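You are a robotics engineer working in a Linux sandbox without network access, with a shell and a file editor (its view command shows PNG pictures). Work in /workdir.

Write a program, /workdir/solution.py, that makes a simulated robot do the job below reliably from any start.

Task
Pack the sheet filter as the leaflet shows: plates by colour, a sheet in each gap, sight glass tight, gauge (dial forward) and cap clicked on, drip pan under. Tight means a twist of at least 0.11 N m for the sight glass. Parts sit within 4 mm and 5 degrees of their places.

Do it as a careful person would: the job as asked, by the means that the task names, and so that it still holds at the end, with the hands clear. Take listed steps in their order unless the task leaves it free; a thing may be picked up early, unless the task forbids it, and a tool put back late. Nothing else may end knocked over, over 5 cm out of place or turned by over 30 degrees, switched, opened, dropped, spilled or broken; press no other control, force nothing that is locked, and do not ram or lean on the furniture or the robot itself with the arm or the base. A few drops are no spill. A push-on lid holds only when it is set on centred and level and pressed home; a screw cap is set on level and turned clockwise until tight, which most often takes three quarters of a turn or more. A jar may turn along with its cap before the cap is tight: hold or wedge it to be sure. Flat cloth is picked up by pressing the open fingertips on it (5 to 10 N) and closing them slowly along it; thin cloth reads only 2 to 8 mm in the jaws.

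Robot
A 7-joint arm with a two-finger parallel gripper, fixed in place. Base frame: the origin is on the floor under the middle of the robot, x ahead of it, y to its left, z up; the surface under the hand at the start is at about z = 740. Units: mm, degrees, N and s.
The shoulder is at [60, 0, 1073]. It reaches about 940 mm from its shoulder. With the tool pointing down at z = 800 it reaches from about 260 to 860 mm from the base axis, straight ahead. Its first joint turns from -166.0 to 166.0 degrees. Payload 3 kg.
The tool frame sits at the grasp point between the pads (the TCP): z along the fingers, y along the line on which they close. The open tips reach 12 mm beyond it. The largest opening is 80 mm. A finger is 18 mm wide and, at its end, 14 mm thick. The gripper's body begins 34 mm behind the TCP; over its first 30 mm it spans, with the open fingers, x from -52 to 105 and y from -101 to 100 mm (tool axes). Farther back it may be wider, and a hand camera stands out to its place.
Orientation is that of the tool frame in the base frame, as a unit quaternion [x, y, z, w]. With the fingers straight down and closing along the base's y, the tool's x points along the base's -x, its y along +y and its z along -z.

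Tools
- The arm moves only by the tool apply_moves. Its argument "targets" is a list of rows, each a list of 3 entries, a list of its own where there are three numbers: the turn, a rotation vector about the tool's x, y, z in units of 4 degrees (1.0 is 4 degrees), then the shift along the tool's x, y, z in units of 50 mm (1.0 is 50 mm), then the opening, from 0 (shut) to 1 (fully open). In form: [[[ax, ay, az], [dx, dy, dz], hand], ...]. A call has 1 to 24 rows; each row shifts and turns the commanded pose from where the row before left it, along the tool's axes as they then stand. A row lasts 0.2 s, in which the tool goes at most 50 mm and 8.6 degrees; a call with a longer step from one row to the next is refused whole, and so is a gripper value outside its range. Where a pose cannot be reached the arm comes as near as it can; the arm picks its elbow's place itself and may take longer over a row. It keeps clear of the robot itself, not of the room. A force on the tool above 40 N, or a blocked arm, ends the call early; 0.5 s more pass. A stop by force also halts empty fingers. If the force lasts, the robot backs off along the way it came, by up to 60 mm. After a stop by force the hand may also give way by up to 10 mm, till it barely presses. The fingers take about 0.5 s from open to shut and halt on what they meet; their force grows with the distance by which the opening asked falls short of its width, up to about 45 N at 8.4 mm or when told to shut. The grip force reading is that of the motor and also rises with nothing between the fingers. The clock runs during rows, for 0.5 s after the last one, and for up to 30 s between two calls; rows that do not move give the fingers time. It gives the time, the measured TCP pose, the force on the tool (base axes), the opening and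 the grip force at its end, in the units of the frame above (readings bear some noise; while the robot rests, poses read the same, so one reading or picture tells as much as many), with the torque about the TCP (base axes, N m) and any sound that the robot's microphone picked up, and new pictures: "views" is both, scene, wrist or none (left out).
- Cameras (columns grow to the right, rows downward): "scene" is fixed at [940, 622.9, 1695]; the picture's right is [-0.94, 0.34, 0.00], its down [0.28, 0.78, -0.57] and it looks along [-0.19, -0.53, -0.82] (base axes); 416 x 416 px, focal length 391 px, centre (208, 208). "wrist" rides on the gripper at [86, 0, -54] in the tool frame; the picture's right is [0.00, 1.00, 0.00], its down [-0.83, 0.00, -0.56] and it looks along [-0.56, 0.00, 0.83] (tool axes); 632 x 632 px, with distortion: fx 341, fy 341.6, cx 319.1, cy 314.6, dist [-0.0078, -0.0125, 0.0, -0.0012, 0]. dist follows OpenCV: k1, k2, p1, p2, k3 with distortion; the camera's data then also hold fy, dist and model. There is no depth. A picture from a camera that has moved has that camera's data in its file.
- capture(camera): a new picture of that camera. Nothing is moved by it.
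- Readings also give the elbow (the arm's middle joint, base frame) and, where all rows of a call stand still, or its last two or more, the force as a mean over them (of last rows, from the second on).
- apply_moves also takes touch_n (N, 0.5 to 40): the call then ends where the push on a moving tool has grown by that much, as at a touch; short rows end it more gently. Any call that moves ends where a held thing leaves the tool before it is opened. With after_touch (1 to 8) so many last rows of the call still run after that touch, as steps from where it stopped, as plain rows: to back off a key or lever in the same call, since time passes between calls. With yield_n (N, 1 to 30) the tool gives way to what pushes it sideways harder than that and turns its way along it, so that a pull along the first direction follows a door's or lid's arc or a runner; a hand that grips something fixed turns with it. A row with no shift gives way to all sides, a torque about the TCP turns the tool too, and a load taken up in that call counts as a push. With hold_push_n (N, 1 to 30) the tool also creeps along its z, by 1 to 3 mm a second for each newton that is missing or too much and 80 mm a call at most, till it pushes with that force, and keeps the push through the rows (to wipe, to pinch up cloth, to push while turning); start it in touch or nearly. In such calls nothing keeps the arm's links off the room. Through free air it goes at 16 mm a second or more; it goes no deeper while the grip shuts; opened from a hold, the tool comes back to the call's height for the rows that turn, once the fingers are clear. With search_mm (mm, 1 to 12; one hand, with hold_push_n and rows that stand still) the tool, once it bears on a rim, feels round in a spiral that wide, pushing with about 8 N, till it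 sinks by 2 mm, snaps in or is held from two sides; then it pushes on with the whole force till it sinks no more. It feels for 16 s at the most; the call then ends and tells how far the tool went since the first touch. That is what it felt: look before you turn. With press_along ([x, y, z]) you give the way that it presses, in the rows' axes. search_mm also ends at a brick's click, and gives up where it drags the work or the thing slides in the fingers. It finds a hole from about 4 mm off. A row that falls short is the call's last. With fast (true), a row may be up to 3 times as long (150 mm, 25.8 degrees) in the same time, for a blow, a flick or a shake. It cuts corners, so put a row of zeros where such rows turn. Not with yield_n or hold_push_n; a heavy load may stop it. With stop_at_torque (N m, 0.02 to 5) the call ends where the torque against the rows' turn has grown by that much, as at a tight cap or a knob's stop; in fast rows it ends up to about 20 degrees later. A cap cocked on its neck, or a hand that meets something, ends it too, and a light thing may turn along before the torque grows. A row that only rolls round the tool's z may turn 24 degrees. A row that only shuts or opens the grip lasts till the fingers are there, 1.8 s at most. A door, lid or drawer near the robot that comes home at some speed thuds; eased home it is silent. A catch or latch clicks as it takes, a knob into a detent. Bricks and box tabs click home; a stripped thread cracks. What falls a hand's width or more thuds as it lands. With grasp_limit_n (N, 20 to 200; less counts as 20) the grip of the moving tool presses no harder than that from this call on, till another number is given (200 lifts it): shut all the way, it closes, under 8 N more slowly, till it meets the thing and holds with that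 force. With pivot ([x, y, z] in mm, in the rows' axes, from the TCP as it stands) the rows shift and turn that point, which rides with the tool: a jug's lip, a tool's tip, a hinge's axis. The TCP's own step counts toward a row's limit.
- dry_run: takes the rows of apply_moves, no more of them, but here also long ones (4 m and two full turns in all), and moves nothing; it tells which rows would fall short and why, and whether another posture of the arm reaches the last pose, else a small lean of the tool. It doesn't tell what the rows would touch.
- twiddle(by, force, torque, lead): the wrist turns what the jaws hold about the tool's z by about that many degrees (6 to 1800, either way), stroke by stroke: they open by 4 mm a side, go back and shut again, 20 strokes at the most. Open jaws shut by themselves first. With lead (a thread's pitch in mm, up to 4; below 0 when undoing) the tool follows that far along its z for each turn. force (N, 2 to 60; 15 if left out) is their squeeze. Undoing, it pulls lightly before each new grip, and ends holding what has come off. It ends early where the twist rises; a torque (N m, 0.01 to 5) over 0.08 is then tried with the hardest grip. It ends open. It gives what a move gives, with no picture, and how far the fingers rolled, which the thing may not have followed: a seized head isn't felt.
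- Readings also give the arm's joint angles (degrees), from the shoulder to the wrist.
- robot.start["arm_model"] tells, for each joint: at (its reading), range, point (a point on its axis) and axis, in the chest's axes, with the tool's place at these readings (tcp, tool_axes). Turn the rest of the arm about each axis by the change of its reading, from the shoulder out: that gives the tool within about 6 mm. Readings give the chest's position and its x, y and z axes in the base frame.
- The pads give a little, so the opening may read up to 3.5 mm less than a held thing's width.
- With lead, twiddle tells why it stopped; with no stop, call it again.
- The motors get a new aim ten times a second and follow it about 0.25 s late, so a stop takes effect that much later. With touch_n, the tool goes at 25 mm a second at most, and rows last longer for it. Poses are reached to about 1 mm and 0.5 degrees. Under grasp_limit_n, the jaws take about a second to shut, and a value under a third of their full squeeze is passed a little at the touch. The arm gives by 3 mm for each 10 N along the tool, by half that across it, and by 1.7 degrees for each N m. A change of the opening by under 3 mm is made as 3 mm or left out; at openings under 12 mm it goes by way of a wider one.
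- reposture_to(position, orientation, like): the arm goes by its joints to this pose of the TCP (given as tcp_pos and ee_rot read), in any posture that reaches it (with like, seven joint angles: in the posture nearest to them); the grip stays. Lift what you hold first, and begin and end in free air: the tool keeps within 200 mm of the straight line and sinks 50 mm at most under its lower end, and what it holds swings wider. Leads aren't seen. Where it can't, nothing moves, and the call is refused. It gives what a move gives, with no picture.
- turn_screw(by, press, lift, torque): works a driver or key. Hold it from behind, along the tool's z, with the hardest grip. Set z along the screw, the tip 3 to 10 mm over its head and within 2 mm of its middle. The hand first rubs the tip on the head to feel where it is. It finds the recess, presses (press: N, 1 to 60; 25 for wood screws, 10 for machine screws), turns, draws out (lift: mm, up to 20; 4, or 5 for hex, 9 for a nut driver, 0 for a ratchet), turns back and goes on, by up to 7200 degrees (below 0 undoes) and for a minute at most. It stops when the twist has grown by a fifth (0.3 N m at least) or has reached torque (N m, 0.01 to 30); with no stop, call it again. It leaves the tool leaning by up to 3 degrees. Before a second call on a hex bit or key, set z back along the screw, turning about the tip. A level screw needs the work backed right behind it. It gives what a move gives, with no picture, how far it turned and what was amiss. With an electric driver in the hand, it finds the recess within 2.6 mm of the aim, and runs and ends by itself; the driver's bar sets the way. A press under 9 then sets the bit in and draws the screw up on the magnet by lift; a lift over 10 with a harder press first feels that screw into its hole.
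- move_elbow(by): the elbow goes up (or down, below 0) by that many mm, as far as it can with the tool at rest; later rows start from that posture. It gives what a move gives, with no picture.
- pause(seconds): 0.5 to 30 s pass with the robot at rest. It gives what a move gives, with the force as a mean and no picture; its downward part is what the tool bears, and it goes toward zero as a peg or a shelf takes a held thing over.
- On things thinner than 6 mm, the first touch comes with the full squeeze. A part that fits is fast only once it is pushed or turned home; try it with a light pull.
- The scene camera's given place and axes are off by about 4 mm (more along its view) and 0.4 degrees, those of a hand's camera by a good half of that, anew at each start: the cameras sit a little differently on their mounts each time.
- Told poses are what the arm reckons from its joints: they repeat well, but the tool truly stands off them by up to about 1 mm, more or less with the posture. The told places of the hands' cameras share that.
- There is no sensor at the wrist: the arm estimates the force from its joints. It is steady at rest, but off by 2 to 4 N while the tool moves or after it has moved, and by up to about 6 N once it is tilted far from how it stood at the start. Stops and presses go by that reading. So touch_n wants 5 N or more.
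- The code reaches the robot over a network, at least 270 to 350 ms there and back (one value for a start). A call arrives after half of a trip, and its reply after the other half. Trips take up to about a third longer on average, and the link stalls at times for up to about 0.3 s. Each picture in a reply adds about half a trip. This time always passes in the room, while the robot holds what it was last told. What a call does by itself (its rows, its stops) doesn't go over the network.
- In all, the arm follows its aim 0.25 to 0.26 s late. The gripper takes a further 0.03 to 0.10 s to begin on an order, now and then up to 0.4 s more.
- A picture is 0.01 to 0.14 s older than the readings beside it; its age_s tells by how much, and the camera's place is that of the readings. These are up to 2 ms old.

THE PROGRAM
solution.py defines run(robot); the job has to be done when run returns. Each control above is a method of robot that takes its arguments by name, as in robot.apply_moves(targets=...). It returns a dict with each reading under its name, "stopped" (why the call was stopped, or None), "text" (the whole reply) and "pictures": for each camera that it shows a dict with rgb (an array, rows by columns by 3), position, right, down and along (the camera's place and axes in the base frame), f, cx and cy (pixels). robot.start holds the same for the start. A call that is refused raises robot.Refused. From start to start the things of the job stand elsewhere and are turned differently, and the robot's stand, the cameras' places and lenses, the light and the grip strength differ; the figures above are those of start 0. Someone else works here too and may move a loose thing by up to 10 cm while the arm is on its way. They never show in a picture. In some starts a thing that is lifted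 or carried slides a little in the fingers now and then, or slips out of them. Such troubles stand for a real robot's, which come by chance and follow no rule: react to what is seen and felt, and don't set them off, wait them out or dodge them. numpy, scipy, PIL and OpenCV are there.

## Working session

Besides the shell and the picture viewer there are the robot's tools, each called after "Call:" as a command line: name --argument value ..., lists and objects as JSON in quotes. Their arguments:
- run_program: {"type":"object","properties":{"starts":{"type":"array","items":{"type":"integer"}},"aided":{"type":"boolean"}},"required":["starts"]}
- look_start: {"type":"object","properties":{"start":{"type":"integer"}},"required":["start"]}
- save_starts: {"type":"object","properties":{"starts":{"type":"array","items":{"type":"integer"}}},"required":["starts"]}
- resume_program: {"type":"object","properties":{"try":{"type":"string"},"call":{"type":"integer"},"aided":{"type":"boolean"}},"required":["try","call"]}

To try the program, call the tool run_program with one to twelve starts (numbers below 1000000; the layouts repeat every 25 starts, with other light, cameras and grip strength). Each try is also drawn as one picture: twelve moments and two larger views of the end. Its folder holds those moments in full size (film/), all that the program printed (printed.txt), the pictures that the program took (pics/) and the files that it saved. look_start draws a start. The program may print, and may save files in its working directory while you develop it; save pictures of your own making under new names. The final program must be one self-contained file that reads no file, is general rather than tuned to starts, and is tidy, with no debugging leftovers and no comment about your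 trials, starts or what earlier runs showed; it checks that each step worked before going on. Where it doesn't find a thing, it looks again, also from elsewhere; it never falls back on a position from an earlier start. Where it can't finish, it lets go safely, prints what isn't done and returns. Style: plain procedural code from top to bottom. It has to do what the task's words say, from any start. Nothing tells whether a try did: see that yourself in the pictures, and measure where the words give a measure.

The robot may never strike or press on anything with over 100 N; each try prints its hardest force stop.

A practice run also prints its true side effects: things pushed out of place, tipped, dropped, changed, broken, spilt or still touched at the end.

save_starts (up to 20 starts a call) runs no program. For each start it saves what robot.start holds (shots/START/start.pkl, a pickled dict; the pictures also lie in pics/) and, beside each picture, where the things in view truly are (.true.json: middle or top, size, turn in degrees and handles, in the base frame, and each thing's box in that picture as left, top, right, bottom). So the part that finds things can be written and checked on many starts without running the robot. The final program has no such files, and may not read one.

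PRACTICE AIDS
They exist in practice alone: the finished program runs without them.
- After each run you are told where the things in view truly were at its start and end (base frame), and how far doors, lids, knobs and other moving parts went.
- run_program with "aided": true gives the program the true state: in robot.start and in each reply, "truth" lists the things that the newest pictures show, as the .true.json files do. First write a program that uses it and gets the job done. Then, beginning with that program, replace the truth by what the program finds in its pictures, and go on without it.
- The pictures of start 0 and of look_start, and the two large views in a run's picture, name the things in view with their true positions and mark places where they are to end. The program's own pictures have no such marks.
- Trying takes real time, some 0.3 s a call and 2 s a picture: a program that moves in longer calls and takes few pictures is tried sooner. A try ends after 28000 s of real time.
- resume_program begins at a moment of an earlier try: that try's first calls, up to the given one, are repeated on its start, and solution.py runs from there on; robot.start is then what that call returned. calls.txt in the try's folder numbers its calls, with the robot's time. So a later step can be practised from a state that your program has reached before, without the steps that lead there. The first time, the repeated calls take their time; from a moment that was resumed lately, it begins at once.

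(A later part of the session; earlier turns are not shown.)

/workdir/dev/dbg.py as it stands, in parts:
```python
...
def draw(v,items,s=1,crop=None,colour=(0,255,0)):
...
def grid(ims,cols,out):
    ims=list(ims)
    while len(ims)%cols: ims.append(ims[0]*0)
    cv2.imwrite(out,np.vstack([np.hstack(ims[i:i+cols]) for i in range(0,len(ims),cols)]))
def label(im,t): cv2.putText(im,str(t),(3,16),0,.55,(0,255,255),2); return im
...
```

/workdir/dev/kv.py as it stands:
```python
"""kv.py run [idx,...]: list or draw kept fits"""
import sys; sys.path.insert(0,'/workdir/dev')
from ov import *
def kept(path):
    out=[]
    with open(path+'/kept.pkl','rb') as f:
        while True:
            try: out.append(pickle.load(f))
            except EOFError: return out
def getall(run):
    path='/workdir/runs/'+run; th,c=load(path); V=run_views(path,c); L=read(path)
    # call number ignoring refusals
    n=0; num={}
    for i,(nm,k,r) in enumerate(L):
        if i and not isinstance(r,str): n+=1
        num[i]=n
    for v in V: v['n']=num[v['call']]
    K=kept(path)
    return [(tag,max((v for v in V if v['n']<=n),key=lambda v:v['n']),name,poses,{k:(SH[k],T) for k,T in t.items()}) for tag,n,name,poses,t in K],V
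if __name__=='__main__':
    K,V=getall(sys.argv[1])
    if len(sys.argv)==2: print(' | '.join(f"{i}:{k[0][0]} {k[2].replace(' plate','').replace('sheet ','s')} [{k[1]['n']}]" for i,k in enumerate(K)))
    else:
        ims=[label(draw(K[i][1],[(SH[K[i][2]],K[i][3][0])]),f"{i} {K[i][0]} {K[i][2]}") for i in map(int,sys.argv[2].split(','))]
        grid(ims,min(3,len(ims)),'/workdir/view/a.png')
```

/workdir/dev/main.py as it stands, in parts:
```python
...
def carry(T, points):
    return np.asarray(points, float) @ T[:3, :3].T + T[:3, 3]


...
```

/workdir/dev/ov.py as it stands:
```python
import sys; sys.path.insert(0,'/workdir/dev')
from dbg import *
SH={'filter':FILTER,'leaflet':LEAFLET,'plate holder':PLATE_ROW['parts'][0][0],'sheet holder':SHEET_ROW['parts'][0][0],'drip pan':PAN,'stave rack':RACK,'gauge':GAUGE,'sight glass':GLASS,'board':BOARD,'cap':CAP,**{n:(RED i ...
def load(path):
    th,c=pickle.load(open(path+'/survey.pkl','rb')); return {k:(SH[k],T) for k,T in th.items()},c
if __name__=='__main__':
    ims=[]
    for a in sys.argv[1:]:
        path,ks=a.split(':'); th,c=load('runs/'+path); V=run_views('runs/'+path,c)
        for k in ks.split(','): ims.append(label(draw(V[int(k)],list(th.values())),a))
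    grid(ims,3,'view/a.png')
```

Call:
run_program --starts '[1192,1175,1176,1177,1178,1179,1180,1181,1182,1183]'

```text
start 1192: the program ran to its end; ended at 1006 s after 436 calls; force stops 0; side effects: none; picture: runs/061_start1192/film.png
truly, at the start (base frame, mm): inlet plate middle [512.0, -290.0, 813.0], turned 91.0 degrees; outlet plate middle [510.0, -190.0, 813.0], turned 91.0 degrees; inlet plate middle [511.0, -240.0, 813.0], turned 91.0 degrees; outlet plate middle [510.0, -140.0, 813.0], turned 91.0 degrees; filter sheet middle [836.0, -253.0, 810.0], turned 91.0 degrees; filter sheet middle [835.0, -215.0, 810.0], turned 91.0 degrees; filter sheet middle [834.0, -177.0, 810.0], turned 91.0 degrees; filter sheet middle [833.0, -139.0, 810.0], turned 91.0 degrees; filter sheet middle [833.0, -101.0, 810.0], turned 91.0 degrees; drip pan middle [722.0, 257.0, 755.0], turned 94.0 degrees; pressure gauge middle [694.0, 374.0, 790.0], turned 75.0 degrees; sight glass middle [600.0, 386.0, 763.0], turned -106.0 degrees; vent cap middle [553.0, 414.0, 757.0], turned 75.0 degrees; plate holder middle [511.0, -215.0, 753.0], turned 91.0 degrees
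truly, at the end (base frame, mm): inlet plate middle [639.0, -3.0, 843.0], turned 90.0 degrees; outlet plate middle [640.0, 22.0, 843.0], turned 90.0 degrees; inlet plate middle [640.0, 49.0, 843.0], turned 90.0 degrees; outlet plate middle [639.0, 74.0, 843.0], turned 90.0 degrees; filter sheet middle [641.0, -17.0, 840.0], turned 90.0 degrees; filter sheet middle [639.0, 9.0, 840.0], turned 90.0 degrees; filter sheet middle [640.0, 35.0, 840.0], turned 90.0 degrees; filter sheet middle [639.0, 61.0, 840.0], turned 90.0 degrees; filter sheet middle [640.0, 87.0, 840.0], turned 90.0 degrees; drip pan middle [659.0, 35.0, 755.0], turned 90.0 degrees; pressure gauge middle [638.0, -79.0, 895.0], turned 90.0 degrees; sight glass middle [640.0, 149.0, 891.0], turned -103.0 degrees; vent cap middle [640.0, 149.0, 928.0], turned 98.0 degrees
Stopped: practice ends. Not done: drip pan.
1106 s 266 MB

start 1175: the program ran to its end; ended at 1120 s after 502 calls; force stops 0; side effects: none; picture: runs/061_start1175/film.png
truly, at the start (base frame, mm): inlet plate middle [532.0, -252.0, 813.0], turned 98.0 degrees; outlet plate middle [518.0, -153.0, 813.0], turned 98.0 degrees; inlet plate middle [525.0, -203.0, 813.0], turned 98.0 degrees; outlet plate middle [510.0, -104.0, 813.0], turned 98.0 degrees; filter sheet middle [809.0, -257.0, 810.0], turned 77.0 degrees; filter sheet middle [818.0, -220.0, 810.0], turned 77.0 degrees; filter sheet middle [826.0, -182.0, 810.0], turned 77.0 degrees; filter sheet middle [834.0, -145.0, 810.0], turned 77.0 degrees; filter sheet middle [842.0, -108.0, 810.0], turned 77.0 degrees; drip pan middle [791.0, 313.0, 755.0], turned 77.0 degrees; pressure gauge middle [838.0, 453.0, 790.0], turned 76.0 degrees;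 sight glass middle [775.0, 454.0, 763.0], turned 151.0 degrees; vent cap middle [695.0, 489.0, 757.0], turned 76.0 degrees; leaflet middle [450.0, 321.0, 873.0], turned 92.0 degrees; plate holder middle [521.0, -178.0, 753.0], turned 98.0 degrees
truly, at the end (base frame, mm): inlet plate middle [689.0, 47.0, 843.0], turned 90.0 degrees; outlet plate middle [690.0, 72.0, 843.0], turned 90.0 degrees; inlet plate middle [689.0, 98.0, 843.0], turned 90.0 degrees; outlet plate middle [690.0, 124.0, 843.0], turned 90.0 degrees; filter sheet middle [690.0, 32.0, 840.0], turned 90.0 degrees; filter sheet middle [689.0, 59.0, 840.0], turned 90.0 degrees; filter sheet middle [689.0, 85.0, 840.0], turned 90.0 degrees; filter sheet middle [689.0, 111.0, 840.0], turned 90.0 degrees; filter sheet middle [690.0, 137.0, 840.0], turned 90.0 degrees; drip pan middle [709.0, 85.0, 755.0], turned 90.0 degrees; pressure gauge middle [688.0, -29.0, 895.0], turned 90.0 degrees; sight glass middle [690.0, 199.0, 891.0], turned -64.0 degrees; vent cap middle [690.0, 199.0, 928.0], turned 109.0 degrees; leaflet middle [450.0, 321.0, 873.0], turned 92.0 degrees
The filter is packed.
1164 s 271 MB

start 1176: the program ran to its end; ended at 920 s after 406 calls; force stops 0; side effects: none; picture: runs/061_start1176/film.png
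truly, at the start (base frame, mm): inlet plate middle [545.0, -409.0, 813.0], turned 118.0 degrees; outlet plate middle [499.0, -321.0, 813.0], turned 118.0 degrees; inlet plate middle [522.0, -365.0, 813.0], turned 118.0 degrees; outlet plate middle [475.0, -277.0, 813.0], turned 118.0 degrees; filter sheet middle [784.0, -366.0, 810.0], turned 120.0 degrees; filter sheet middle [765.0, -333.0, 810.0], turned 120.0 degrees; filter sheet middle [746.0, -299.0, 810.0], turned 120.0 degrees; filter sheet middle [727.0, -266.0, 810.0], turned 120.0 degrees; filter sheet middle [709.0, -233.0, 810.0], turned 120.0 degrees; drip pan middle [745.0, 156.0, 755.0], turned 112.0 degrees; pressure gauge middle [750.0, 375.0, 751.0], turned 69.0 degrees; sight glass middle [699.0, 323.0, 787.0], turned 74.0 degrees; vent cap middle [640.0, 360.0, 757.0], turned 171.0 degrees; leaflet middle [426.0, 101.0, 873.0], turned 94.0 degrees; oak stave middle [602.0, 431.0, 800.0], turned 90.0 degrees; oak stave middle [602.0, 473.0, 800.0], turned 90.0 degrees
truly, at the end (base frame, mm): inlet plate middle [639.0, -103.0, 843.0], turned 90.0 degrees; outlet plate middle [640.0, -78.0, 843.0], turned 90.0 degrees; inlet plate middle [640.0, -51.0, 843.0], turned 90.0 degrees; outlet plate middle [640.0, -26.0, 843.0], turned 90.0 degrees; filter sheet middle [639.0, -117.0, 840.0], turned 90.0 degrees; filter sheet middle [639.0, -90.0, 840.0], turned 90.0 degrees; filter sheet middle [640.0, -65.0, 840.0], turned 90.0 degrees; filter sheet middle [640.0, -38.0, 840.0], turned 90.0 degrees; filter sheet middle [641.0, -13.0, 840.0], turned 90.0 degrees; drip pan middle [659.0, -65.0, 755.0], turned 90.0 degrees; pressure gauge middle [638.0, -179.0, 895.0], turned 90.0 degrees; sight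 glass middle [640.0, 49.0, 891.0], turned 28.0 degrees; vent cap middle [640.0, 49.0, 928.0], turned 98.0 degrees; leaflet middle [426.0, 101.0, 873.0], turned 94.0 degrees
The filter is packed.
1102 s 272 MB

start 1177: the program ran to its end; ended at 996 s after 422 calls; force stops 0; side effects: none; picture: runs/061_start1177/film.png
truly, at the start (base frame, mm): inlet plate middle [793.0, 357.0, 813.0], turned -90.0 degrees; outlet plate middle [794.0, 257.0, 813.0], turned -90.0 degrees; inlet plate middle [793.0, 307.0, 813.0], turned -90.0 degrees; outlet plate middle [794.0, 207.0, 813.0], turned -90.0 degrees; filter sheet middle [496.0, 279.0, 810.0], turned -98.0 degrees; filter sheet middle [491.0, 242.0, 810.0], turned -98.0 degrees; filter sheet middle [486.0, 204.0, 810.0], turned -98.0 degrees; filter sheet middle [481.0, 166.0, 810.0], turned -98.0 degrees; filter sheet middle [476.0, 129.0, 810.0], turned -98.0 degrees; drip pan middle [636.0, -99.0, 755.0], turned -95.0 degrees; pressure gauge middle [607.0, -215.0, 790.0], turned -108.0 degrees; sight glass middle [701.0, -240.0, 764.0], turned -13.0 degrees; vent cap middle [747.0, -261.0, 757.0], turned -108.0 degrees; oak stave middle [618.0, -431.0, 800.0], turned -90.0 degrees; oak stave middle [618.0, -473.0, 800.0], turned -90.0 degrees; oak stave middle [618.0, -515.0, 800.0], turned -90.0 degrees
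truly, at the end (base frame, mm): inlet plate middle [661.0, 103.0, 843.0], turned -90.0 degrees; outlet plate middle [661.0, 78.0, 843.0], turned -90.0 degrees; inlet plate middle [661.0, 51.0, 843.0], turned -90.0 degrees; outlet plate middle [659.0, 26.0, 843.0], turned -90.0 degrees; filter sheet middle [661.0, 116.0, 840.0], turned -90.0 degrees; filter sheet middle [660.0, 91.0, 840.0], turned -90.0 degrees; filter sheet middle [659.0, 65.0, 840.0], turned -90.0 degrees; filter sheet middle [661.0, 39.0, 840.0], turned -90.0 degrees; filter sheet middle [660.0, 12.0, 840.0], turned -90.0 degrees; drip pan middle [642.0, 65.0, 755.0], turned -90.0 degrees; pressure gauge middle [662.0, 179.0, 895.0], turned -90.0 degrees; sight glass middle [660.0, -49.0, 891.0], turned 31.0 degrees; vent cap middle [660.0, -49.0, 928.0], turned -91.0 degrees; oak stave middle [618.0, -431.0, 800.0], turned -90.0 degrees; oak stave middle [618.0, -473.0, 800.0], turned -90.0 degrees
The filter is packed.
1203 s 269 MB

start 1178: the program ran to its end; ended at 898 s after 388 calls; force stops 0; side effects: none; picture: runs/061_start1178/film.png
truly, at the start (base frame, mm): inlet plate middle [402.0, -203.0, 813.0], turned 72.0 degrees; outlet plate middle [433.0, -108.0, 813.0], turned 72.0 degrees; inlet plate middle [417.0, -156.0, 813.0], turned 72.0 degrees; outlet plate middle [448.0, -61.0, 813.0], turned 72.0 degrees; filter sheet middle [594.0, -229.0, 810.0], turned 55.0 degrees; filter sheet middle [616.0, -198.0, 810.0], turned 55.0 degrees; filter sheet middle [638.0, -167.0, 810.0], turned 55.0 degrees; filter sheet middle [660.0, -136.0, 810.0], turned 55.0 degrees; filter sheet middle [682.0, -105.0, 810.0], turned 55.0 degrees; drip pan middle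 [550.0, 316.0, 755.0], turned 110.0 degrees; pressure gauge middle [608.0, 497.0, 790.0], turned 101.0 degrees; sight glass middle [525.0, 492.0, 764.0], turned -58.0 degrees; vent cap middle [463.0, 470.0, 757.0], turned 101.0 degrees; plate holder middle [425.0, -132.0, 753.0], turned 72.0 degrees; sheet holder middle [638.0, -167.0, 757.0], turned 55.0 degrees
truly, at the end (base frame, mm): inlet plate middle [539.0, 97.0, 843.0], turned 90.0 degrees; outlet plate middle [541.0, 122.0, 843.0], turned 90.0 degrees; inlet plate middle [540.0, 149.0, 843.0], turned 90.0 degrees; outlet plate middle [541.0, 174.0, 843.0], turned 90.0 degrees; filter sheet middle [539.0, 84.0, 840.0], turned 90.0 degrees; filter sheet middle [540.0, 110.0, 840.0], turned 90.0 degrees; filter sheet middle [540.0, 135.0, 840.0], turned 90.0 degrees; filter sheet middle [540.0, 162.0, 840.0], turned 90.0 degrees; filter sheet middle [540.0, 187.0, 840.0], turned 90.0 degrees; drip pan middle [560.0, 135.0, 755.0], turned 90.0 degrees; pressure gauge middle [538.0, 21.0, 895.0], turned 90.0 degrees; sight glass middle [540.0, 249.0, 891.0], turned -146.0 degrees; vent cap middle [540.0, 249.0, 928.0], turned 56.0 degrees; plate holder middle [425.0, -132.0, 753.0], turned 72.0 degrees; sheet holder middle [638.0, -167.0, 757.0], turned 55.0 degrees
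The filter is packed.
1113 s 271 MB

start 1179: the program ran to its end; ended at 1809 s after 855 calls; force stops 0; side effects: none; picture: runs/061_start1179/film.png
truly, at the start (base frame, mm): inlet plate middle [460.0, -162.0, 813.0], turned 107.0 degrees; outlet plate middle [431.0, -66.0, 813.0], turned 107.0 degrees; inlet plate middle [446.0, -114.0, 813.0], turned 107.0 degrees; outlet plate middle [417.0, -18.0, 813.0], turned 107.0 degrees; filter sheet middle [771.0, -141.0, 810.0], turned 96.0 degrees; filter sheet middle [767.0, -104.0, 810.0], turned 96.0 degrees; filter sheet middle [763.0, -66.0, 810.0], turned 96.0 degrees; filter sheet middle [759.0, -28.0, 810.0], turned 96.0 degrees; filter sheet middle [754.0, 10.0, 810.0], turned 96.0 degrees; drip pan middle [618.0, 364.0, 755.0], turned 65.0 degrees; pressure gauge middle [647.0, 499.0, 790.0], turned 86.0 degrees; sight glass middle [570.0, 505.0, 787.0], turned 86.0 degrees; vent cap middle [490.0, 527.0, 757.0], turned 29.0 degrees; leaflet middle [353.0, 332.0, 873.0], turned 89.0 degrees; oak stave middle [552.0, 631.0, 800.0], turned 90.0 degrees
truly, at the end (base frame, mm): inlet plate middle [589.0, 97.0, 843.0], turned 90.0 degrees; outlet plate middle [590.0, 122.0, 843.0], turned 90.0 degrees; inlet plate middle [589.0, 149.0, 843.0], turned 90.0 degrees; outlet plate middle [590.0, 174.0, 843.0], turned 90.0 degrees; filter sheet middle [589.0, 187.0, 840.0], turned 90.0 degrees; filter sheet middle [589.0, 162.0, 840.0], turned 90.0 degrees; filter sheet middle [589.0, 135.0, 840.0], turned 90.0 degrees; filter sheet middle [590.0, 110.0, 840.0], turned 90.0 degrees; filter sheet middle [590.0, 83.0, 840.0], turned 90.0 degrees; drip pan middle [609.0,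 135.0, 755.0], turned 90.0 degrees; pressure gauge middle [588.0, 21.0, 895.0], turned 90.0 degrees; sight glass middle [590.0, 249.0, 891.0], turned 124.0 degrees; vent cap middle [590.0, 249.0, 928.0], turned -31.0 degrees; leaflet middle [353.0, 332.0, 873.0], turned 89.0 degrees
The filter is packed.
1517 s 275 MB

start 1180: the program ran to its end; ended at 847 s after 358 calls; force stops 0; side effects: none; picture: runs/061_start1180/film.png
truly, at the start (base frame, mm): inlet plate middle [216.0, -402.0, 813.0], turned 36.0 degrees; outlet plate middle [296.0, -343.0, 813.0], turned 36.0 degrees; inlet plate middle [256.0, -372.0, 813.0], turned 36.0 degrees; outlet plate middle [337.0, -313.0, 813.0], turned 36.0 degrees; filter sheet middle [479.0, -595.0, 810.0], turned 55.0 degrees; filter sheet middle [501.0, -564.0, 810.0], turned 55.0 degrees; filter sheet middle [523.0, -533.0, 810.0], turned 55.0 degrees; filter sheet middle [545.0, -502.0, 810.0], turned 55.0 degrees; filter sheet middle [566.0, -471.0, 810.0], turned 55.0 degrees; drip pan middle [754.0, -224.0, 755.0], turned 18.0 degrees; pressure gauge middle [885.0, -96.0, 790.0], turned 40.0 degrees; sight glass middle [836.0, -37.0, 787.0], turned 40.0 degrees; vent cap middle [790.0, 16.0, 757.0], turned 40.0 degrees; leaflet middle [489.0, -34.0, 873.0], turned 50.0 degrees
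truly, at the end (base frame, mm): inlet plate middle [521.0, -313.0, 843.0], turned 45.0 degrees; outlet plate middle [540.0, -296.0, 843.0], turned 45.0 degrees; inlet plate middle [558.0, -277.0, 843.0], turned 45.0 degrees; outlet plate middle [576.0, -259.0, 843.0], turned 45.0 degrees; filter sheet middle [511.0, -323.0, 840.0], turned 45.0 degrees; filter sheet middle [530.0, -304.0, 840.0], turned 45.0 degrees; filter sheet middle [547.0, -286.0, 840.0], turned 45.0 degrees; filter sheet middle [567.0, -268.0, 840.0], turned 45.0 degrees; filter sheet middle [585.0, -250.0, 840.0], turned 45.0 degrees; drip pan middle [561.0, -300.0, 755.0], turned 45.0 degrees; pressure gauge middle [466.0, -365.0, 895.0], turned 45.0 degrees; sight glass middle [629.0, -206.0, 891.0], turned -8.0 degrees; vent cap middle [629.0, -206.0, 928.0], turned -94.0 degrees; leaflet middle [489.0, -34.0, 873.0], turned 50.0 degrees
The filter is packed.
959 s 279 MB

start 1181: the program ran to its end; ended at 828 s after 350 calls; force stops 0; side effects: none; picture: runs/061_start1181/film.png
truly, at the start (base frame, mm): inlet plate middle [386.0, -264.0, 813.0], turned 97.0 degrees; outlet plate middle [373.0, -165.0, 813.0], turned 97.0 degrees; inlet plate middle [379.0, -214.0, 813.0], turned 97.0 degrees; outlet plate middle [367.0, -115.0, 813.0], turned 97.0 degrees; filter sheet middle [629.0, -160.0, 810.0], turned 63.0 degrees; filter sheet middle [646.0, -126.0, 810.0], turned 63.0 degrees; filter sheet middle [664.0, -92.0, 810.0], turned 63.0 degrees; filter sheet middle [681.0, -59.0, 810.0], turned 63.0 degrees; filter sheet middle [699.0, -25.0, 810.0], turned 63.0 degrees; drip pan middle [567.0, 295.0, 755.0], turned 118.0 degrees; pressure gauge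 middle [651.0, 458.0, 790.0], turned 98.0 degrees; sight glass middle [574.0, 447.0, 787.0], turned 98.0 degrees; vent cap middle [505.0, 437.0, 757.0], turned 98.0 degrees; leaflet middle [323.0, 274.0, 873.0], turned 84.0 degrees; sheet holder middle [664.0, -92.0, 757.0], turned 63.0 degrees; plate holder middle [376.0, -190.0, 753.0], turned 97.0 degrees
truly, at the end (base frame, mm): inlet plate middle [538.0, 47.0, 843.0], turned 90.0 degrees; outlet plate middle [539.0, 73.0, 843.0], turned 90.0 degrees; inlet plate middle [540.0, 99.0, 843.0], turned 90.0 degrees; outlet plate middle [538.0, 124.0, 843.0], turned 90.0 degrees; filter sheet middle [541.0, 137.0, 840.0], turned 90.0 degrees; filter sheet middle [540.0, 112.0, 840.0], turned 90.0 degrees; filter sheet middle [541.0, 85.0, 840.0], turned 90.0 degrees; filter sheet middle [540.0, 59.0, 840.0], turned 90.0 degrees; filter sheet middle [541.0, 33.0, 840.0], turned 90.0 degrees; drip pan middle [559.0, 85.0, 755.0], turned 90.0 degrees; pressure gauge middle [538.0, -29.0, 895.0], turned 90.0 degrees; sight glass middle [540.0, 199.0, 891.0], turned 132.0 degrees; vent cap middle [540.0, 199.0, 928.0], turned -140.0 degrees; leaflet middle [323.0, 274.0, 873.0], turned 84.0 degrees
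The filter is packed.
998 s 271 MB

start 1182: the program ran to its end; ended at 1012 s after 442 calls; force stops 0; side effects: none; picture: runs/061_start1182/film.png
truly, at the start (base frame, mm): inlet plate middle [296.0, -417.0, 813.0], turned 65.0 degrees; outlet plate middle [338.0, -326.0, 813.0], turned 65.0 degrees; inlet plate middle [317.0, -371.0, 813.0], turned 65.0 degrees; outlet plate middle [359.0, -280.0, 813.0], turned 65.0 degrees; filter sheet middle [474.0, -573.0, 810.0], turned 61.0 degrees; filter sheet middle [493.0, -540.0, 810.0], turned 61.0 degrees; filter sheet middle [511.0, -507.0, 810.0], turned 61.0 degrees; filter sheet middle [530.0, -473.0, 810.0], turned 61.0 degrees; filter sheet middle [548.0, -440.0, 810.0], turned 61.0 degrees; drip pan middle [795.0, -160.0, 755.0], turned 54.0 degrees; pressure gauge middle [950.0, -143.0, 790.0], turned 32.0 degrees; sight glass middle [904.0, -98.0, 763.0], turned -148.0 degrees; vent cap middle [872.0, -19.0, 757.0], turned 32.0 degrees; leaflet middle [532.0, 17.0, 873.0], turned 51.0 degrees; plate holder middle [327.0, -348.0, 753.0], turned 65.0 degrees
truly, at the end (base frame, mm): inlet plate middle [556.0, -278.0, 843.0], turned 45.0 degrees; outlet plate middle [574.0, -260.0, 843.0], turned 45.0 degrees; inlet plate middle [594.0, -242.0, 843.0], turned 45.0 degrees; outlet plate middle [610.0, -223.0, 843.0], turned 45.0 degrees; filter sheet middle [547.0, -288.0, 840.0], turned 45.0 degrees; filter sheet middle [565.0, -268.0, 840.0], turned 45.0 degrees; filter sheet middle [584.0, -252.0, 840.0], turned 45.0 degrees; filter sheet middle [602.0, -233.0, 840.0], turned 45.0 degrees; filter sheet middle [619.0, -214.0, 840.0], turned 45.0 degrees; drip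 pan middle [596.0, -265.0, 755.0], turned 45.0 degrees; pressure gauge middle [501.0, -330.0, 895.0], turned 45.0 degrees; sight glass middle [664.0, -170.0, 891.0], turned -78.0 degrees; vent cap middle [664.0, -170.0, 928.0], turned 167.0 degrees; leaflet middle [532.0, 17.0, 873.0], turned 51.0 degrees
The filter is packed.
1131 s 276 MB

start 1183: the program ran to its end; ended at 963 s after 422 calls; force stops 0; side effects: none; picture: runs/061_start1183/film.png
truly, at the start (base frame, mm): inlet plate middle [513.0, -180.0, 813.0], turned 81.0 degrees; outlet plate middle [528.0, -81.0, 813.0], turned 81.0 degrees; inlet plate middle [520.0, -131.0, 813.0], turned 81.0 degrees; outlet plate middle [536.0, -32.0, 813.0], turned 81.0 degrees; filter sheet middle [861.0, -78.0, 810.0], turned 90.0 degrees; filter sheet middle [861.0, -40.0, 810.0], turned 90.0 degrees; filter sheet middle [861.0, -2.0, 810.0], turned 90.0 degrees; filter sheet middle [861.0, 36.0, 810.0], turned 90.0 degrees; filter sheet middle [861.0, 74.0, 810.0], turned 90.0 degrees; drip pan middle [730.0, 328.0, 755.0], turned 121.0 degrees; pressure gauge middle [794.0, 482.0, 790.0], turned 79.0 degrees; sight glass middle [702.0, 502.0, 764.0], turned 120.0 degrees; vent cap middle [650.0, 510.0, 757.0], turned 79.0 degrees; plate holder middle [524.0, -106.0, 753.0], turned 81.0 degrees
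truly, at the end (base frame, mm): inlet plate middle [639.0, 97.0, 843.0], turned 90.0 degrees; outlet plate middle [639.0, 121.0, 843.0], turned 90.0 degrees; inlet plate middle [640.0, 149.0, 843.0], turned 90.0 degrees; outlet plate middle [639.0, 174.0, 843.0], turned 90.0 degrees; filter sheet middle [640.0, 187.0, 840.0], turned 90.0 degrees; filter sheet middle [640.0, 161.0, 840.0], turned 90.0 degrees; filter sheet middle [640.0, 134.0, 840.0], turned 90.0 degrees; filter sheet middle [641.0, 109.0, 840.0], turned 90.0 degrees; filter sheet middle [640.0, 83.0, 840.0], turned 90.0 degrees; drip pan middle [659.0, 136.0, 755.0], turned 90.0 degrees; pressure gauge middle [638.0, 21.0, 895.0], turned 90.0 degrees; sight glass middle [640.0, 249.0, 891.0], turned 64.0 degrees; vent cap middle [640.0, 249.0, 928.0], turned 126.0 degrees; plate holder middle [524.0, -106.0, 753.0], turned 81.0 degrees
The filter is packed.
1055 s 271 MB
```

```bash
cd /workdir; grep -H "tilted" runs/061_*/log.txt | cut -c1-130; for s in 1175 1176 1177 1178 1180 1181 1182 1183; do echo "$s: $(grep -h TROUBLE runs/061_start$s/log.txt | cut -c9-70 | tr '\n' ';')"; done; echo; grep -v "^  \[" runs/061_start1179/log.txt | grep -E "TROUBLE|^plan|^took|stroke|drag|twid|refused" | cut -c1-120 | sed -n '1,110p'
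```

```text
runs/061_start1192/log.txt:tilted 0.83 [307.1  45.1   6. ] yaw 13.1 tilt 4.2
1175: 
1176: 
1177: 
1178: 
1180: 
1181: 
1182: 
1183: 

plan first red plate: direct 41 best 41 of 1 here 42 there 45
took first red plate lean 0 drop 0 o30
plan second red plate: direct 27 best 27 of 1 here 44 there 45
took second red plate lean 0 drop 0 o30
plan first blue plate: direct 60 best 60 of 1 here 40 there 31
took first blue plate lean 10 drop 0 o30
plan second blue plate: direct 61 best 61 of 1 here 39 there 31
took second blue plate lean 20 drop 0 o30
plan sheet 1: direct 62 best 62 of 1 here 146 there 144
took sheet 1 lean 10 drop 16 o24
plan sheet 2: direct 62 best 62 of 1 here 150 there 144
took sheet 2 lean 10 drop 16 o24
plan sheet 3: direct 62 best 62 of 1 here 146 there 144
took sheet 3 lean 10 drop 16 o24
plan sheet 4: direct 62 best 62 of 1 here 134 there 144
took sheet 4 lean 10 drop 16 o24
plan sheet 5: direct 43 best 43 of 1 here 126 there 144
took sheet 5 lean 10 drop 16 o24
plan gauge: direct 20 best 20 of 1 here 130 there 320
took gauge lean 0 drop 0 o46
TROUBLE the gauge doesn't click on
plan gauge: direct 21 best 21 of 1 here 128 there 320
took gauge lean 0 drop 0 o46
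TROUBLE the gauge doesn't click on
plan gauge: direct 19 best 19 of 1 here 129 there 320
took gauge lean 0 drop 0 o46
TROUBLE the gauge doesn't click on
plan gauge: direct 18 best 18 of 1 here 130 there 320
took gauge lean 0 drop 0 o46
plan gauge: direct 10 best 10 of 1 here 199 there 320
took gauge lean 0 drop 0 o46
TROUBLE the gauge doesn't click on
plan gauge: direct 9 best 9 of 1 here 203 there 320
took gauge lean 0 drop 0 o46
TROUBLE the gauge doesn't click on
plan gauge: direct 10 best 10 of 1 here 208 there 320
took gauge lean 0 drop 0 o46
TROUBLE the gauge doesn't click on
plan gauge: direct 9 best 9 of 1 here 204 there 320
took gauge lean 0 drop 0 o46
TROUBLE the gauge doesn't click on
plan gauge: direct inf best inf of 1 here 0 there 320
TROUBLE there is no way to hold the gauge
plan gauge: direct 150 best 150 of 193 here 280 there 320
took gauge lean 50 drop 0 o64
plan sight glass: direct 6 best 6 of 1 here 9 there 1
took sight glass lean 0 drop 0 o52
plan cap: direct 64 best 64 of 1 here 6 there 10
took cap lean 15 drop 0 o42
plan drip pan: direct 49 best 49 of 1 here 374 there 142
took drip pan lean 0 drop 0 o22
stroke -178 to -98 grip [-50. -33.  18.] lean 8 o22
stroke -98 to -35 grip [  0. -81.  19.] lean 10 o36
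stroke -37 to -20 grip [   0. -103.   30.] lean 22.0 o0
```

```bash
cd /workdir; L=runs/061_start1179/log.txt; n=$(grep -n "plan gauge" $L | head -1 | cut -d: -f1); sed -n "$((n-8)),$((n+52))p" $L | sed -E 's/ q \[[^]]*\]//' | cut -c1-230; python3 dev/kv.py 061_start1179 | tr '|' '\n' | grep gauge | tr '\n' ' '
```

```text
confirm2 sight glass moved [0.8 1.6] colour 0.58 0.69 [370.1  18.5   8.3] yaw -85.4 tilt 0.3
  [220] 443.7 apply n2  [570.0, 513.4, 900.2] F [1.4, -0.3, -0.4] w 79.8 0.0 mean force: [1.46, -0.43, -0.59]
  [221] 446.9 repos n0  [656.4, 502.5, 896.8] F [1.6, 0.7, -1.3] w 79.8 0.0
  [222] capture wrist
  [223] 450.7 repos n0  [647.8, 514.0, 897.2] F [1.5, 0.4, -2.1] w 79.8 0.2
  [224] capture wrist
confirm2 gauge moved [1.1 0.8] colour 0.84 0.79 [374.2 -59.   14.3] yaw -4.0 tilt 10.9
dial 2.7
plan gauge: direct 20 best 20 of 1 here 130 there 320
  [225] 453.5 apply n2  [647.7, 514.0, 897.3] F [1.5, 0.3, -2.3] w 45.8 0.1 mean force: [1.51, 0.44, -2.12]
  [226] 455.1 repos n0  [645.2, 490.7, 857.0] F [0.6, 0.9, -1.2] w 45.8 0.0
  [227] capture wrist
confirm1 gauge moved [0.8 0.1] colour 0.59 0.92 [373.4 -59.   14.3] yaw -3.9 tilt 10.9
  [228] 456.7 apply n1  [646.0, 494.7, 837.5] F [1.2, -0.4, -1.9] w 45.8 0.0
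  [229] 458.7 apply n3 {'touch_n': 8} [646.7, 499.5, 806.8] F [0.6, -0.2, -0.7] w 45.8 0.0
  [230] 460.1 apply n2  [646.7, 499.4, 806.9] F [-0.1, 0.1, -1.4] w 21.8 32.0 mean force: [0.16, -0.02, -1.13]
took gauge lean 0 drop 0 o46
  [231] 461.6 apply n3  [645.9, 498.8, 852.3] F [1.0, 0.0, -3.4] w 21.8 31.7
  [232] 464.4 repos n0  [595.8, 22.4, 992.3] F [0.4, 1.1, -3.3] w 21.8 31.8
  [233] 465.5 repos n0  [589.2, 22.2, 956.1] F [-0.7, 0.2, -2.5] w 21.8 32.3
  [234] capture wrist
in hand gauge 0.74 [0.1 0.5 0.2] [ 0.1 -0.7  0.1]
  [235] 469.9 apply n1  [589.1, 22.4, 955.3] F [0.8, -0.2, -2.5] w 21.8 31.8
  [236] 471.2 apply n2  [589.1, 22.4, 929.0] F [-1.0, 1.1, -1.9] w 21.8 32.1
  [237] 472.8 apply n2 {'touch_n': 7} [589.3, 22.5, 922.4] F [0.4, 0.4, -2.2] w 21.8 32.2 stopped in row 2: the force on the tool changed by as much as was asked; the commanded pose now lies on the row's line, as far along as the 
  [238] 473.8 apply n1  [589.2, 22.5, 925.7] F [0.4, 0.4, -3.6] w 21.8 32.1
  [239] 475.3 apply n2 {'touch_n': 7} [589.2, 22.5, 922.3] F [1.0, 1.3, -0.9] w 21.7 31.8 stopped in row 2: the force on the tool changed by as much as was asked; the commanded pose now lies on the row's line, as far along as the 
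touches at 11.6
  [240] 490.1 apply n12 {'hold_push_n': 9, 'press_along': [-0.011314851342538318, -4.801209904896093e-05, 0.9999359838679346], 'search_mm': 4} [584.8, 17.0, 911.5] F [0.9, 1.2, -0.3] w 21.7 32.1 mean force: [0.13, 1.18, 5.05] the 
  [241] 492.6 apply n8 {'hold_push_n': 14, 'press_along': [-0.039584558103076636, -0.01979227905153832, 0.9990201842053698]} [584.9, 17.0, 911.5] F [-3.3, 1.2, 12.4] w 21.7 32.1 mean force: [-3.41, 1.12, 12.45]
  [242] 495.0 apply n8 {'hold_push_n': 22, 'press_along': [-0.04099652980161582, -0.021205101621525425, 0.9989342461891301]} [585.1, 17.0, 911.4] F [-5.8, 0.8, 20.7] w 21.7 31.8 mean force: [-5.73, 0.92, 20.37]
  [243] 497.5 apply n8 {'hold_push_n': 30, 'press_along': [-0.04099652980161582, -0.021205101621525425, 0.9989342461891301]} [586.0, 17.1, 911.3] F [-8.1, 0.6, 29.2] w 21.8 31.6 mean force: [-8.04, 0.73, 28.7]
  [244] 499.9 apply n8 {'hold_push_n': 1, 'press_along': [-0.04102644083928445, -0.021147072732053435, 0.9989342483201418]} [585.3, 16.9, 911.3] F [2.0, 1.6, -1.2] w 21.8 31.6 mean force: [1.4, 1.92, 2.43]
  [245] 501.3 apply n3 {'touch_n': 6} [585.2, 16.8, 918.7] F [-0.3, 1.0, -3.7] w 21.8 32.2
no snap at 8.0
  [246] 502.8 apply n3  [585.1, 16.9, 949.5] F [-0.1, 0.3, -2.5] w 21.8 31.7
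  [247] capture wrist
in hand gauge 0.73 [-0.1 -0.1 -0.5] [-0.1 -0.4  0.1]
  [248] 507.1 apply n1  [588.6, 22.1, 954.5] F [0.3, 0.0, -3.6] w 21.8 32.1
  [249] 508.4 apply n2  [588.8, 22.1, 927.8] F [0.3, 1.7, -2.4] w 21.8 32.5
  [250] 509.9 apply n2 {'touch_n': 7} [589.2, 21.9, 922.0] F [-0.2, 0.6, 0.5] w 21.7 32.6 stopped in row 2: the force on the tool changed by as much as was asked; the commanded pose now lies on the row's line, as far along as the 
  [251] 510.9 apply n1  [589.1, 22.2, 925.7] F [0.1, 0.0, -2.4] w 21.8 31.7
  [252] 512.5 apply n2 {'touch_n': 7} [588.9, 22.0, 921.8] F [-0.5, 0.2, -0.7] w 21.7 32.2 stopped in row 2: the force on the tool changed by as much as was asked; the commanded pose now lies on the row's line, as far along as the
touches at 11.5
  [253] 521.2 apply n12 {'hold_push_n': 9, 'press_along': [-0.019799880776632216, -0.0056571087933234895, 0.999787958439854], 'search_mm': 4} [590.3, 16.6, 911.1] F [1.0, -0.9, -1.5] w 21.7 32.1 mean force: [-0.52, 0.7, 4.54] the 
  [254] 523.6 apply n8 {'hold_push_n': 14, 'press_along': [-0.0396030892169371, 0.011254604429050795, 0.9991521051389627]} [590.5, 16.7, 911.1] F [-4.1, -1.0, 12.1] w 21.7 31.9 mean force: [-4.14, -1.1, 12.63]
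  [255] 526.0 apply n8 {'hold_push_n': 22, 'press_along': [-0.0396030892169371, 0.011254604429050795, 0.9991521051389627]} [591.1, 16.8, 911.1] F [-6.4, -1.3, 20.1] w 21.8 31.8 mean force: [-6.63, -1.25, 20.45]
  [256] 528.5 apply n8 {'hold_push_n': 30, 'press_along': [-0.0396030892169371, 0.011254604429050795, 0.9991521051389627]} [591.6, 16.9, 911.0] F [-7.6, -0.6, 28.2] w 21.8 31.5 mean force: [-7.64, -0.67, 28.28]
  [257] 530.9 apply n8 {'hold_push_n': 1, 'press_along': [-0.0381952255968004, 0.015498062742157225, 0.9991501062367205]} [590.1, 16.4, 911.0] F [-0.1, 0.0, 1.3] w 21.8 32.0 mean force: [-0.18, -0.09, 3.08]
  [258] 532.3 apply n3 {'touch_n': 6} [590.4, 16.8, 918.4] F [0.9, 0.1, -3.2] w 21.8 32.0
no snap at 8.1
  [259] 533.7 apply n3  [590.2, 16.9, 948.5] F [1.9, 1.2, -2.1] w 21.8 31.8
  [260] capture wrist
in hand gauge 0.72 [ 0.2  0.  -0.3] [-0.1  0.1  0.1]
  [261] 538.0 apply n1  [589.6, 22.9, 954.6] F [0.1, 0.8, -1.6] w 21.7 32.4
  [262] 539.2 apply n2  [589.5, 22.8, 927.3] F [-0.3, -0.4, -2.5] w 21.8 31.9
  [263] 540.8 apply n2 {'touch_n': 7} [589.7, 22.7, 921.6] F [-1.1, 0.8, 1.4] w 21.7 31.3 stopped in row 2: the force on the tool changed by as much as was asked; the commanded pose now lies on the row's line, as far along as the 
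  [264] 541.9 apply n1  [589.5, 22.7, 925.4] F [-0.3, 1.0, -3.8] w 21.8 31.9
  [265] 543.3 apply n2 {'touch_n': 7} [589.5, 22.6, 921.5] F [-0.8, 0.5, -0.3] w 21.7 32.5 stopped in row 2: the force on the tool changed by as much as was asked; the commanded pose now lies on the row's line, as far along as the
touches at 11.5
  [266] 553.0 apply n12 {'hold_push_n': 9, 'press_along': [-0.016955323243355698, -0.0029245732163504044, 0.9998519709863133], 'search_mm': 4} [585.0, 18.1, 910.9] F [-0.5, 0.0, -0.4] w 21.7 32.2 mean force: [-0.36, 0.73, 4.56] th
 28:c gauge [224]   29:c gauge [227]   30:h gauge [234]   31:h gauge [247]   32:h gauge [260]   33:h gauge [277]   34:c gauge [288]   35:c gauge [291]   36:h gauge [298]   37:h gauge [311]   38:h gauge [324]   39:h gauge [340]   40:c gauge [351]   41:c gauge [354]   42:h gauge [361]   43:h gauge [374]   44:h gauge [387]   45:h gauge [404]   46:c gauge [415]   47:c gauge [418]   48:h gauge [425]   49:c gauge [437]   50:c gauge [442]   51:c gauge [445]   52:h gauge [451]   53:h gauge [461]   54:h gauge [471]   55:h gauge [483]   56:c gauge [494]   57:c gauge [497]   58:h gauge [503]   59:h gauge [513]   60:h gauge [523]   61:h gauge [535]   62:c gauge [546]   63:c gauge [549]   64:h gauge [555]   65:h gauge [565]   66:h gauge [575]   67:h gauge [587]   68:c gauge [598]   69:c gauge [601]   70:h gauge [607]   71:h gauge [617]   72:h gauge [627]   73:h gauge [639]   74:c gauge [650]   75:c gauge [674]   76:c gauge [680]   77:c gauge [704]   78:c gauge [707]   79:h gauge [713]   80:c gauge [727]   81:c gauge [730]   82:h gauge [734]   83:h gauge [736]   84:c gauge [744]  
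```

```bash
cd /workdir; L=runs/061_start1179/log.txt; grep -v "^  \[" $L | grep -E "gauge|seat|over" | sed -n '10,120p' | cut -c1-150
```

```text
set down left 0.0 over 14.4
confirm2 gauge moved [1.1 0.8] colour 0.84 0.79 [374.2 -59.   14.3] yaw -4.0 tilt 10.9
plan gauge: direct 20 best 20 of 1 here 130 there 320
confirm1 gauge moved [0.8 0.1] colour 0.59 0.92 [373.4 -59.   14.3] yaw -3.9 tilt 10.9
took gauge lean 0 drop 0 o46
in hand gauge 0.74 [0.1 0.5 0.2] [ 0.1 -0.7  0.1]
in hand gauge 0.73 [-0.1 -0.1 -0.5] [-0.1 -0.4  0.1]
in hand gauge 0.72 [ 0.2  0.  -0.3] [-0.1  0.1  0.1]
TROUBLE the gauge doesn't click on
in hand gauge 0.76 [ 0.1  0.  -0.4] [-0.1  0.8  0. ]
set down left 0.0 over -0.4
confirm2 gauge moved [0.6 0.9] colour 0.96 0.80 [374.3 -59.   13.9] yaw -3.3 tilt 11.7
plan gauge: direct 21 best 21 of 1 here 128 there 320
confirm1 gauge moved [0.3 0.2] colour 0.59 0.93 [374.1 -58.8  13.9] yaw -3.1 tilt 11.7
took gauge lean 0 drop 0 o46
in hand gauge 0.80 [ 0.5  0.5 -0.2] [ 0.2 -0.7  0.1]
in hand gauge 0.70 [ 0.  -0.1 -0.4] [-0.1  0.1  0.1]
in hand gauge 0.69 [ 0.1  0.  -0.3] [-0.1  0.5  0.1]
TROUBLE the gauge doesn't click on
in hand gauge 0.74 [-0.   0.1 -0.3] [-0.1  1.5  0.1]
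set down left 1.3 over -0.2
confirm2 gauge moved [1.2 1.8] colour 0.90 0.82 [373.2 -58.6  13.8] yaw -2.7 tilt 10.2
plan gauge: direct 19 best 19 of 1 here 129 there 320
confirm1 gauge moved [0.4 0.2] colour 0.59 0.90 [372.8 -58.5  13.8] yaw -2.5 tilt 10.2
took gauge lean 0 drop 0 o46
in hand gauge 0.74 [0.8 0.5 0.3] [ 0.3 -1.2  0.1]
in hand gauge 0.71 [-0.  -0.1 -0.3] [-0.2  0.2  0.1]
in hand gauge 0.74 [ 0.2  0.  -0.5] [-0.1  0.3  0.1]
TROUBLE the gauge doesn't click on
in hand gauge 0.75 [ 0.1  0.1 -0.6] [-0.1  1.4  0.1]
set down left 0.0 over 0.1
confirm2 gauge moved [2.1 1. ] colour 0.81 0.80 [371.2 -58.3  13.5] yaw -2.2 tilt 9.0
plan gauge: direct 18 best 18 of 1 here 130 there 320
confirm1 gauge moved [0.6 0.3] colour 0.61 0.92 [370.6 -58.   13.5] yaw -1.9 tilt 9.0
took gauge lean 0 drop 0 o46
in hand gauge 0.85 [0.8 0.6 0.3] [  0.3 -20.4   0.1]
confirm1 gauge moved [0.4 0.3] colour 0.78 0.74 [-115.2   -0.3  102.1] yaw 0.3 tilt 0.2
confirm2 gauge moved [1.2 0.6] colour 0.95 0.68 [-114.9   -0.9  101.1] yaw -0.4 tilt 0.2
plan gauge: direct 10 best 10 of 1 here 199 there 320
confirm1 gauge moved [0.8 0. ] colour 0.59 0.82 [-1.148e+02 -1.000e-01  1.011e+02] yaw -0.3 tilt 0.2
took gauge lean 0 drop 0 o46
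in hand gauge 0.73 [ 0.8  0.5 -0.3] [ 0.2 -1.9  0.1]
in hand gauge 0.81 [ 0.4  0.  -0.2] [ -0.  -16.5   0.1]
in hand gauge 0.80 [ 0.4  0.  -1.5] [-0. -0.  0.]
TROUBLE the gauge doesn't click on
in hand gauge 0.87 [ 0.  -0.  -0.1] [-0.1 -0.   0. ]
set down left 0.0 over 0.2
confirm2 gauge moved [0.6 0.4] colour 0.94 0.75 [-114.9   -0.7  101.5] yaw -0.4 tilt 0.3
plan gauge: direct 9 best 9 of 1 here 203 there 320
confirm1 gauge moved [0.8 0.4] colour 0.64 0.79 [-115.5   -0.3  101.5] yaw 0.0 tilt 0.3
took gauge lean 0 drop 0 o46
in hand gauge 0.82 [1.  0.5 0.2] [  0.2 -20.5   0.1]
in hand gauge 0.82 [ 0.2  0.  -0.9] [-0.1  0.   0.1]
in hand gauge 0.88 [ 0.1  0.  -0.2] [-0.  -0.1  0. ]
TROUBLE the gauge doesn't click on
in hand gauge 0.81 [ 0.1  0.  -0.1] [-0. -0. -0.]
set down left 1.5 over -0.1
confirm2 gauge moved [0.5 0.7] colour 0.97 0.75 [-115.8   -0.8  101.4] yaw 0.1 tilt 0.7
plan gauge: direct 10 best 10 of 1 here 208 there 320
confirm1 gauge moved [0.9 0. ] colour 0.43 0.75 [-116.5   -0.2  101.4] yaw 0.1 tilt 0.7
took gauge lean 0 drop 0 o46
in hand gauge 0.84 [0.3 0.5 0.2] [  0.3 -19.9   0.1]
in hand gauge 0.77 [ 0.6 -0.  -0.9] [-0.1 -0.1  0. ]
in hand gauge 0.76 [ 0.2  0.  -0.3] [-0.  -0.1  0. ]
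TROUBLE the gauge doesn't click on
in hand gauge 0.80 [ 0.  -0.  -0.2] [-0.  -0.1  0. ]
set down left 1.6 over 0.0
confirm2 gauge moved [1.1 0.6] colour 0.95 0.76 [-116.    -0.8  101.5] yaw 0.1 tilt 0.2
plan gauge: direct 9 best 9 of 1 here 204 there 320
confirm1 gauge moved [0.7 0.2] colour 0.24 0.78 [-116.5   -0.2  101.5] yaw 0.3 tilt 0.2
took gauge lean 0 drop 0 o46
in hand gauge 0.54 [ 0.8  0.5 -0.5] [ 0.3 -0.3  0. ]
in hand gauge 0.67 [ 0.2 -0.  -0.2] [ 0.  -7.3 -0. ]
in hand gauge 0.64 [ 0.2  0.  -0.1] [-0.   0.2  0. ]
TROUBLE the gauge doesn't click on
in hand gauge 0.65 [ 0.1 -0.  -0.1] [ 0.  -0.1  0. ]
set down left 0.0 over 0.3
confirm2 gauge moved [5.8 4. ] colour 0.10 0.21 [-118.5    3.   105.4] yaw -2.4 tilt 2.9
gauge 0.24 [-172.4 -142.5    5.1] yaw -82.1 tilt 1.7
gauge 0.24 [-172.4 -142.5    5.1] yaw -82.1 tilt 1.7
gauge 0.36 [-161.  -138.3    5.6] yaw 19.9 tilt 69.0
confirm2 gauge moved [0.8 0.8] colour 0.11 0.28 [-161.4 -138.9    5.3] yaw 20.1 tilt 69.1
plan gauge: direct inf best inf of 1 here 0 there 320
TROUBLE there is no way to hold the gauge
confirm2 gauge moved [1.8 1.6] colour 0.12 0.30 [-161.3 -139.9    5.5] yaw 22.9 tilt 69.2
gauge 0.25 [-100.8 -209.6    4.6] yaw -25.0 tilt 68.8
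gauge 0.25 [-100.8 -209.6    4.6] yaw -25.0 tilt 68.8
gauge 0.61 [-517.7  -99.2   11.6] yaw 117.7 tilt 89.8
confirm2 gauge moved [0.6 0.3] colour 0.87 0.82 [-518.2  -99.    11.2] yaw 117.8 tilt 89.7
plan gauge: direct 150 best 150 of 193 here 280 there 320
confirm1 gauge moved [0.5 0.1] colour 0.71 0.88 [-517.7  -98.8   11.2] yaw 118.0 tilt 89.7
took gauge lean 50 drop 0 o64
in hand gauge 0.67 [ 0.6  0.5 -0. ] [ 0.1 -0.  -0. ]
confirm2 gauge moved [2.8 0.6] colour 0.94 0.81 [-113.7    0.8  118. ] yaw 0.8 tilt 0.1
confirm1 gauge moved [0.4 0.1] colour 0.74 0.89 [-113.7    0.3  118. ] yaw 0.9 tilt 0.1
in hand gauge 0.87 [-0.2  0.6  0. ] [ 0.1 -0.1  0.1]
in hand gauge 0.84 [-0.  0.  0.] [-0.1  0.   0. ]
confirm1 gauge moved [0.4 0.2] colour 0.77 0.88 [-1.142e+02  1.000e-01  1.167e+02] yaw 0.4 tilt 0.2
set down left 0.0 over -0.2
```

```bash
cd /workdir; cat > /tmp/g7.py <<'E'
import sys; sys.path.insert(0,'/workdir/dev')
from ov import *
import kv
K,V=kv.getall('061_start1179'); ims=[]
def crop(view,T,tag): return label(draw(view,[(GAUGE,T)],2,(carry(T,GAUGE['middle']),460)),tag)
k=[j for j,v in enumerate(V) if v is K[28][1]][0]
ims.append(crop(V[k-1],K[28][3][0],'28a'))
for i in (28,29,30,48,49,50,82): ims.append(crop(K[i][1],K[i][3][0],f"{i} {K[i][0]}"))
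grid(ims,4,'/workdir/view/a.png')
E
python3 /tmp/g7.py; grep -E "^gauge|^board" runs/061_start1179/log.txt | head -3; grep -h -m1 "^confirm2 gauge" runs/0[56]*/log.txt | awk '{print $NF}' | sort -n | awk '$1<40' | tr '\n' ' '
```

```text
gauge 0.62 [374.9 -59.1  13.4] yaw -4.0 tilt 11.6
board 0.43 [369.5  13.4   0. ] yaw -4.1 tilt 0.0
gauge 0.24 [-172.4 -142.5    5.1] yaw -82.1 tilt 1.7
0.0 0.1 0.1 0.1 0.1 0.1 0.1 0.1 0.2 0.2 0.2 0.2 0.2 0.2 0.2 0.3 0.3 0.3 0.3 0.4 0.5 0.5 0.6 0.6 0.6 0.6 0.8 0.9 1.0 1.1 2.4 4.9 6.0 8.1 10.9 
```

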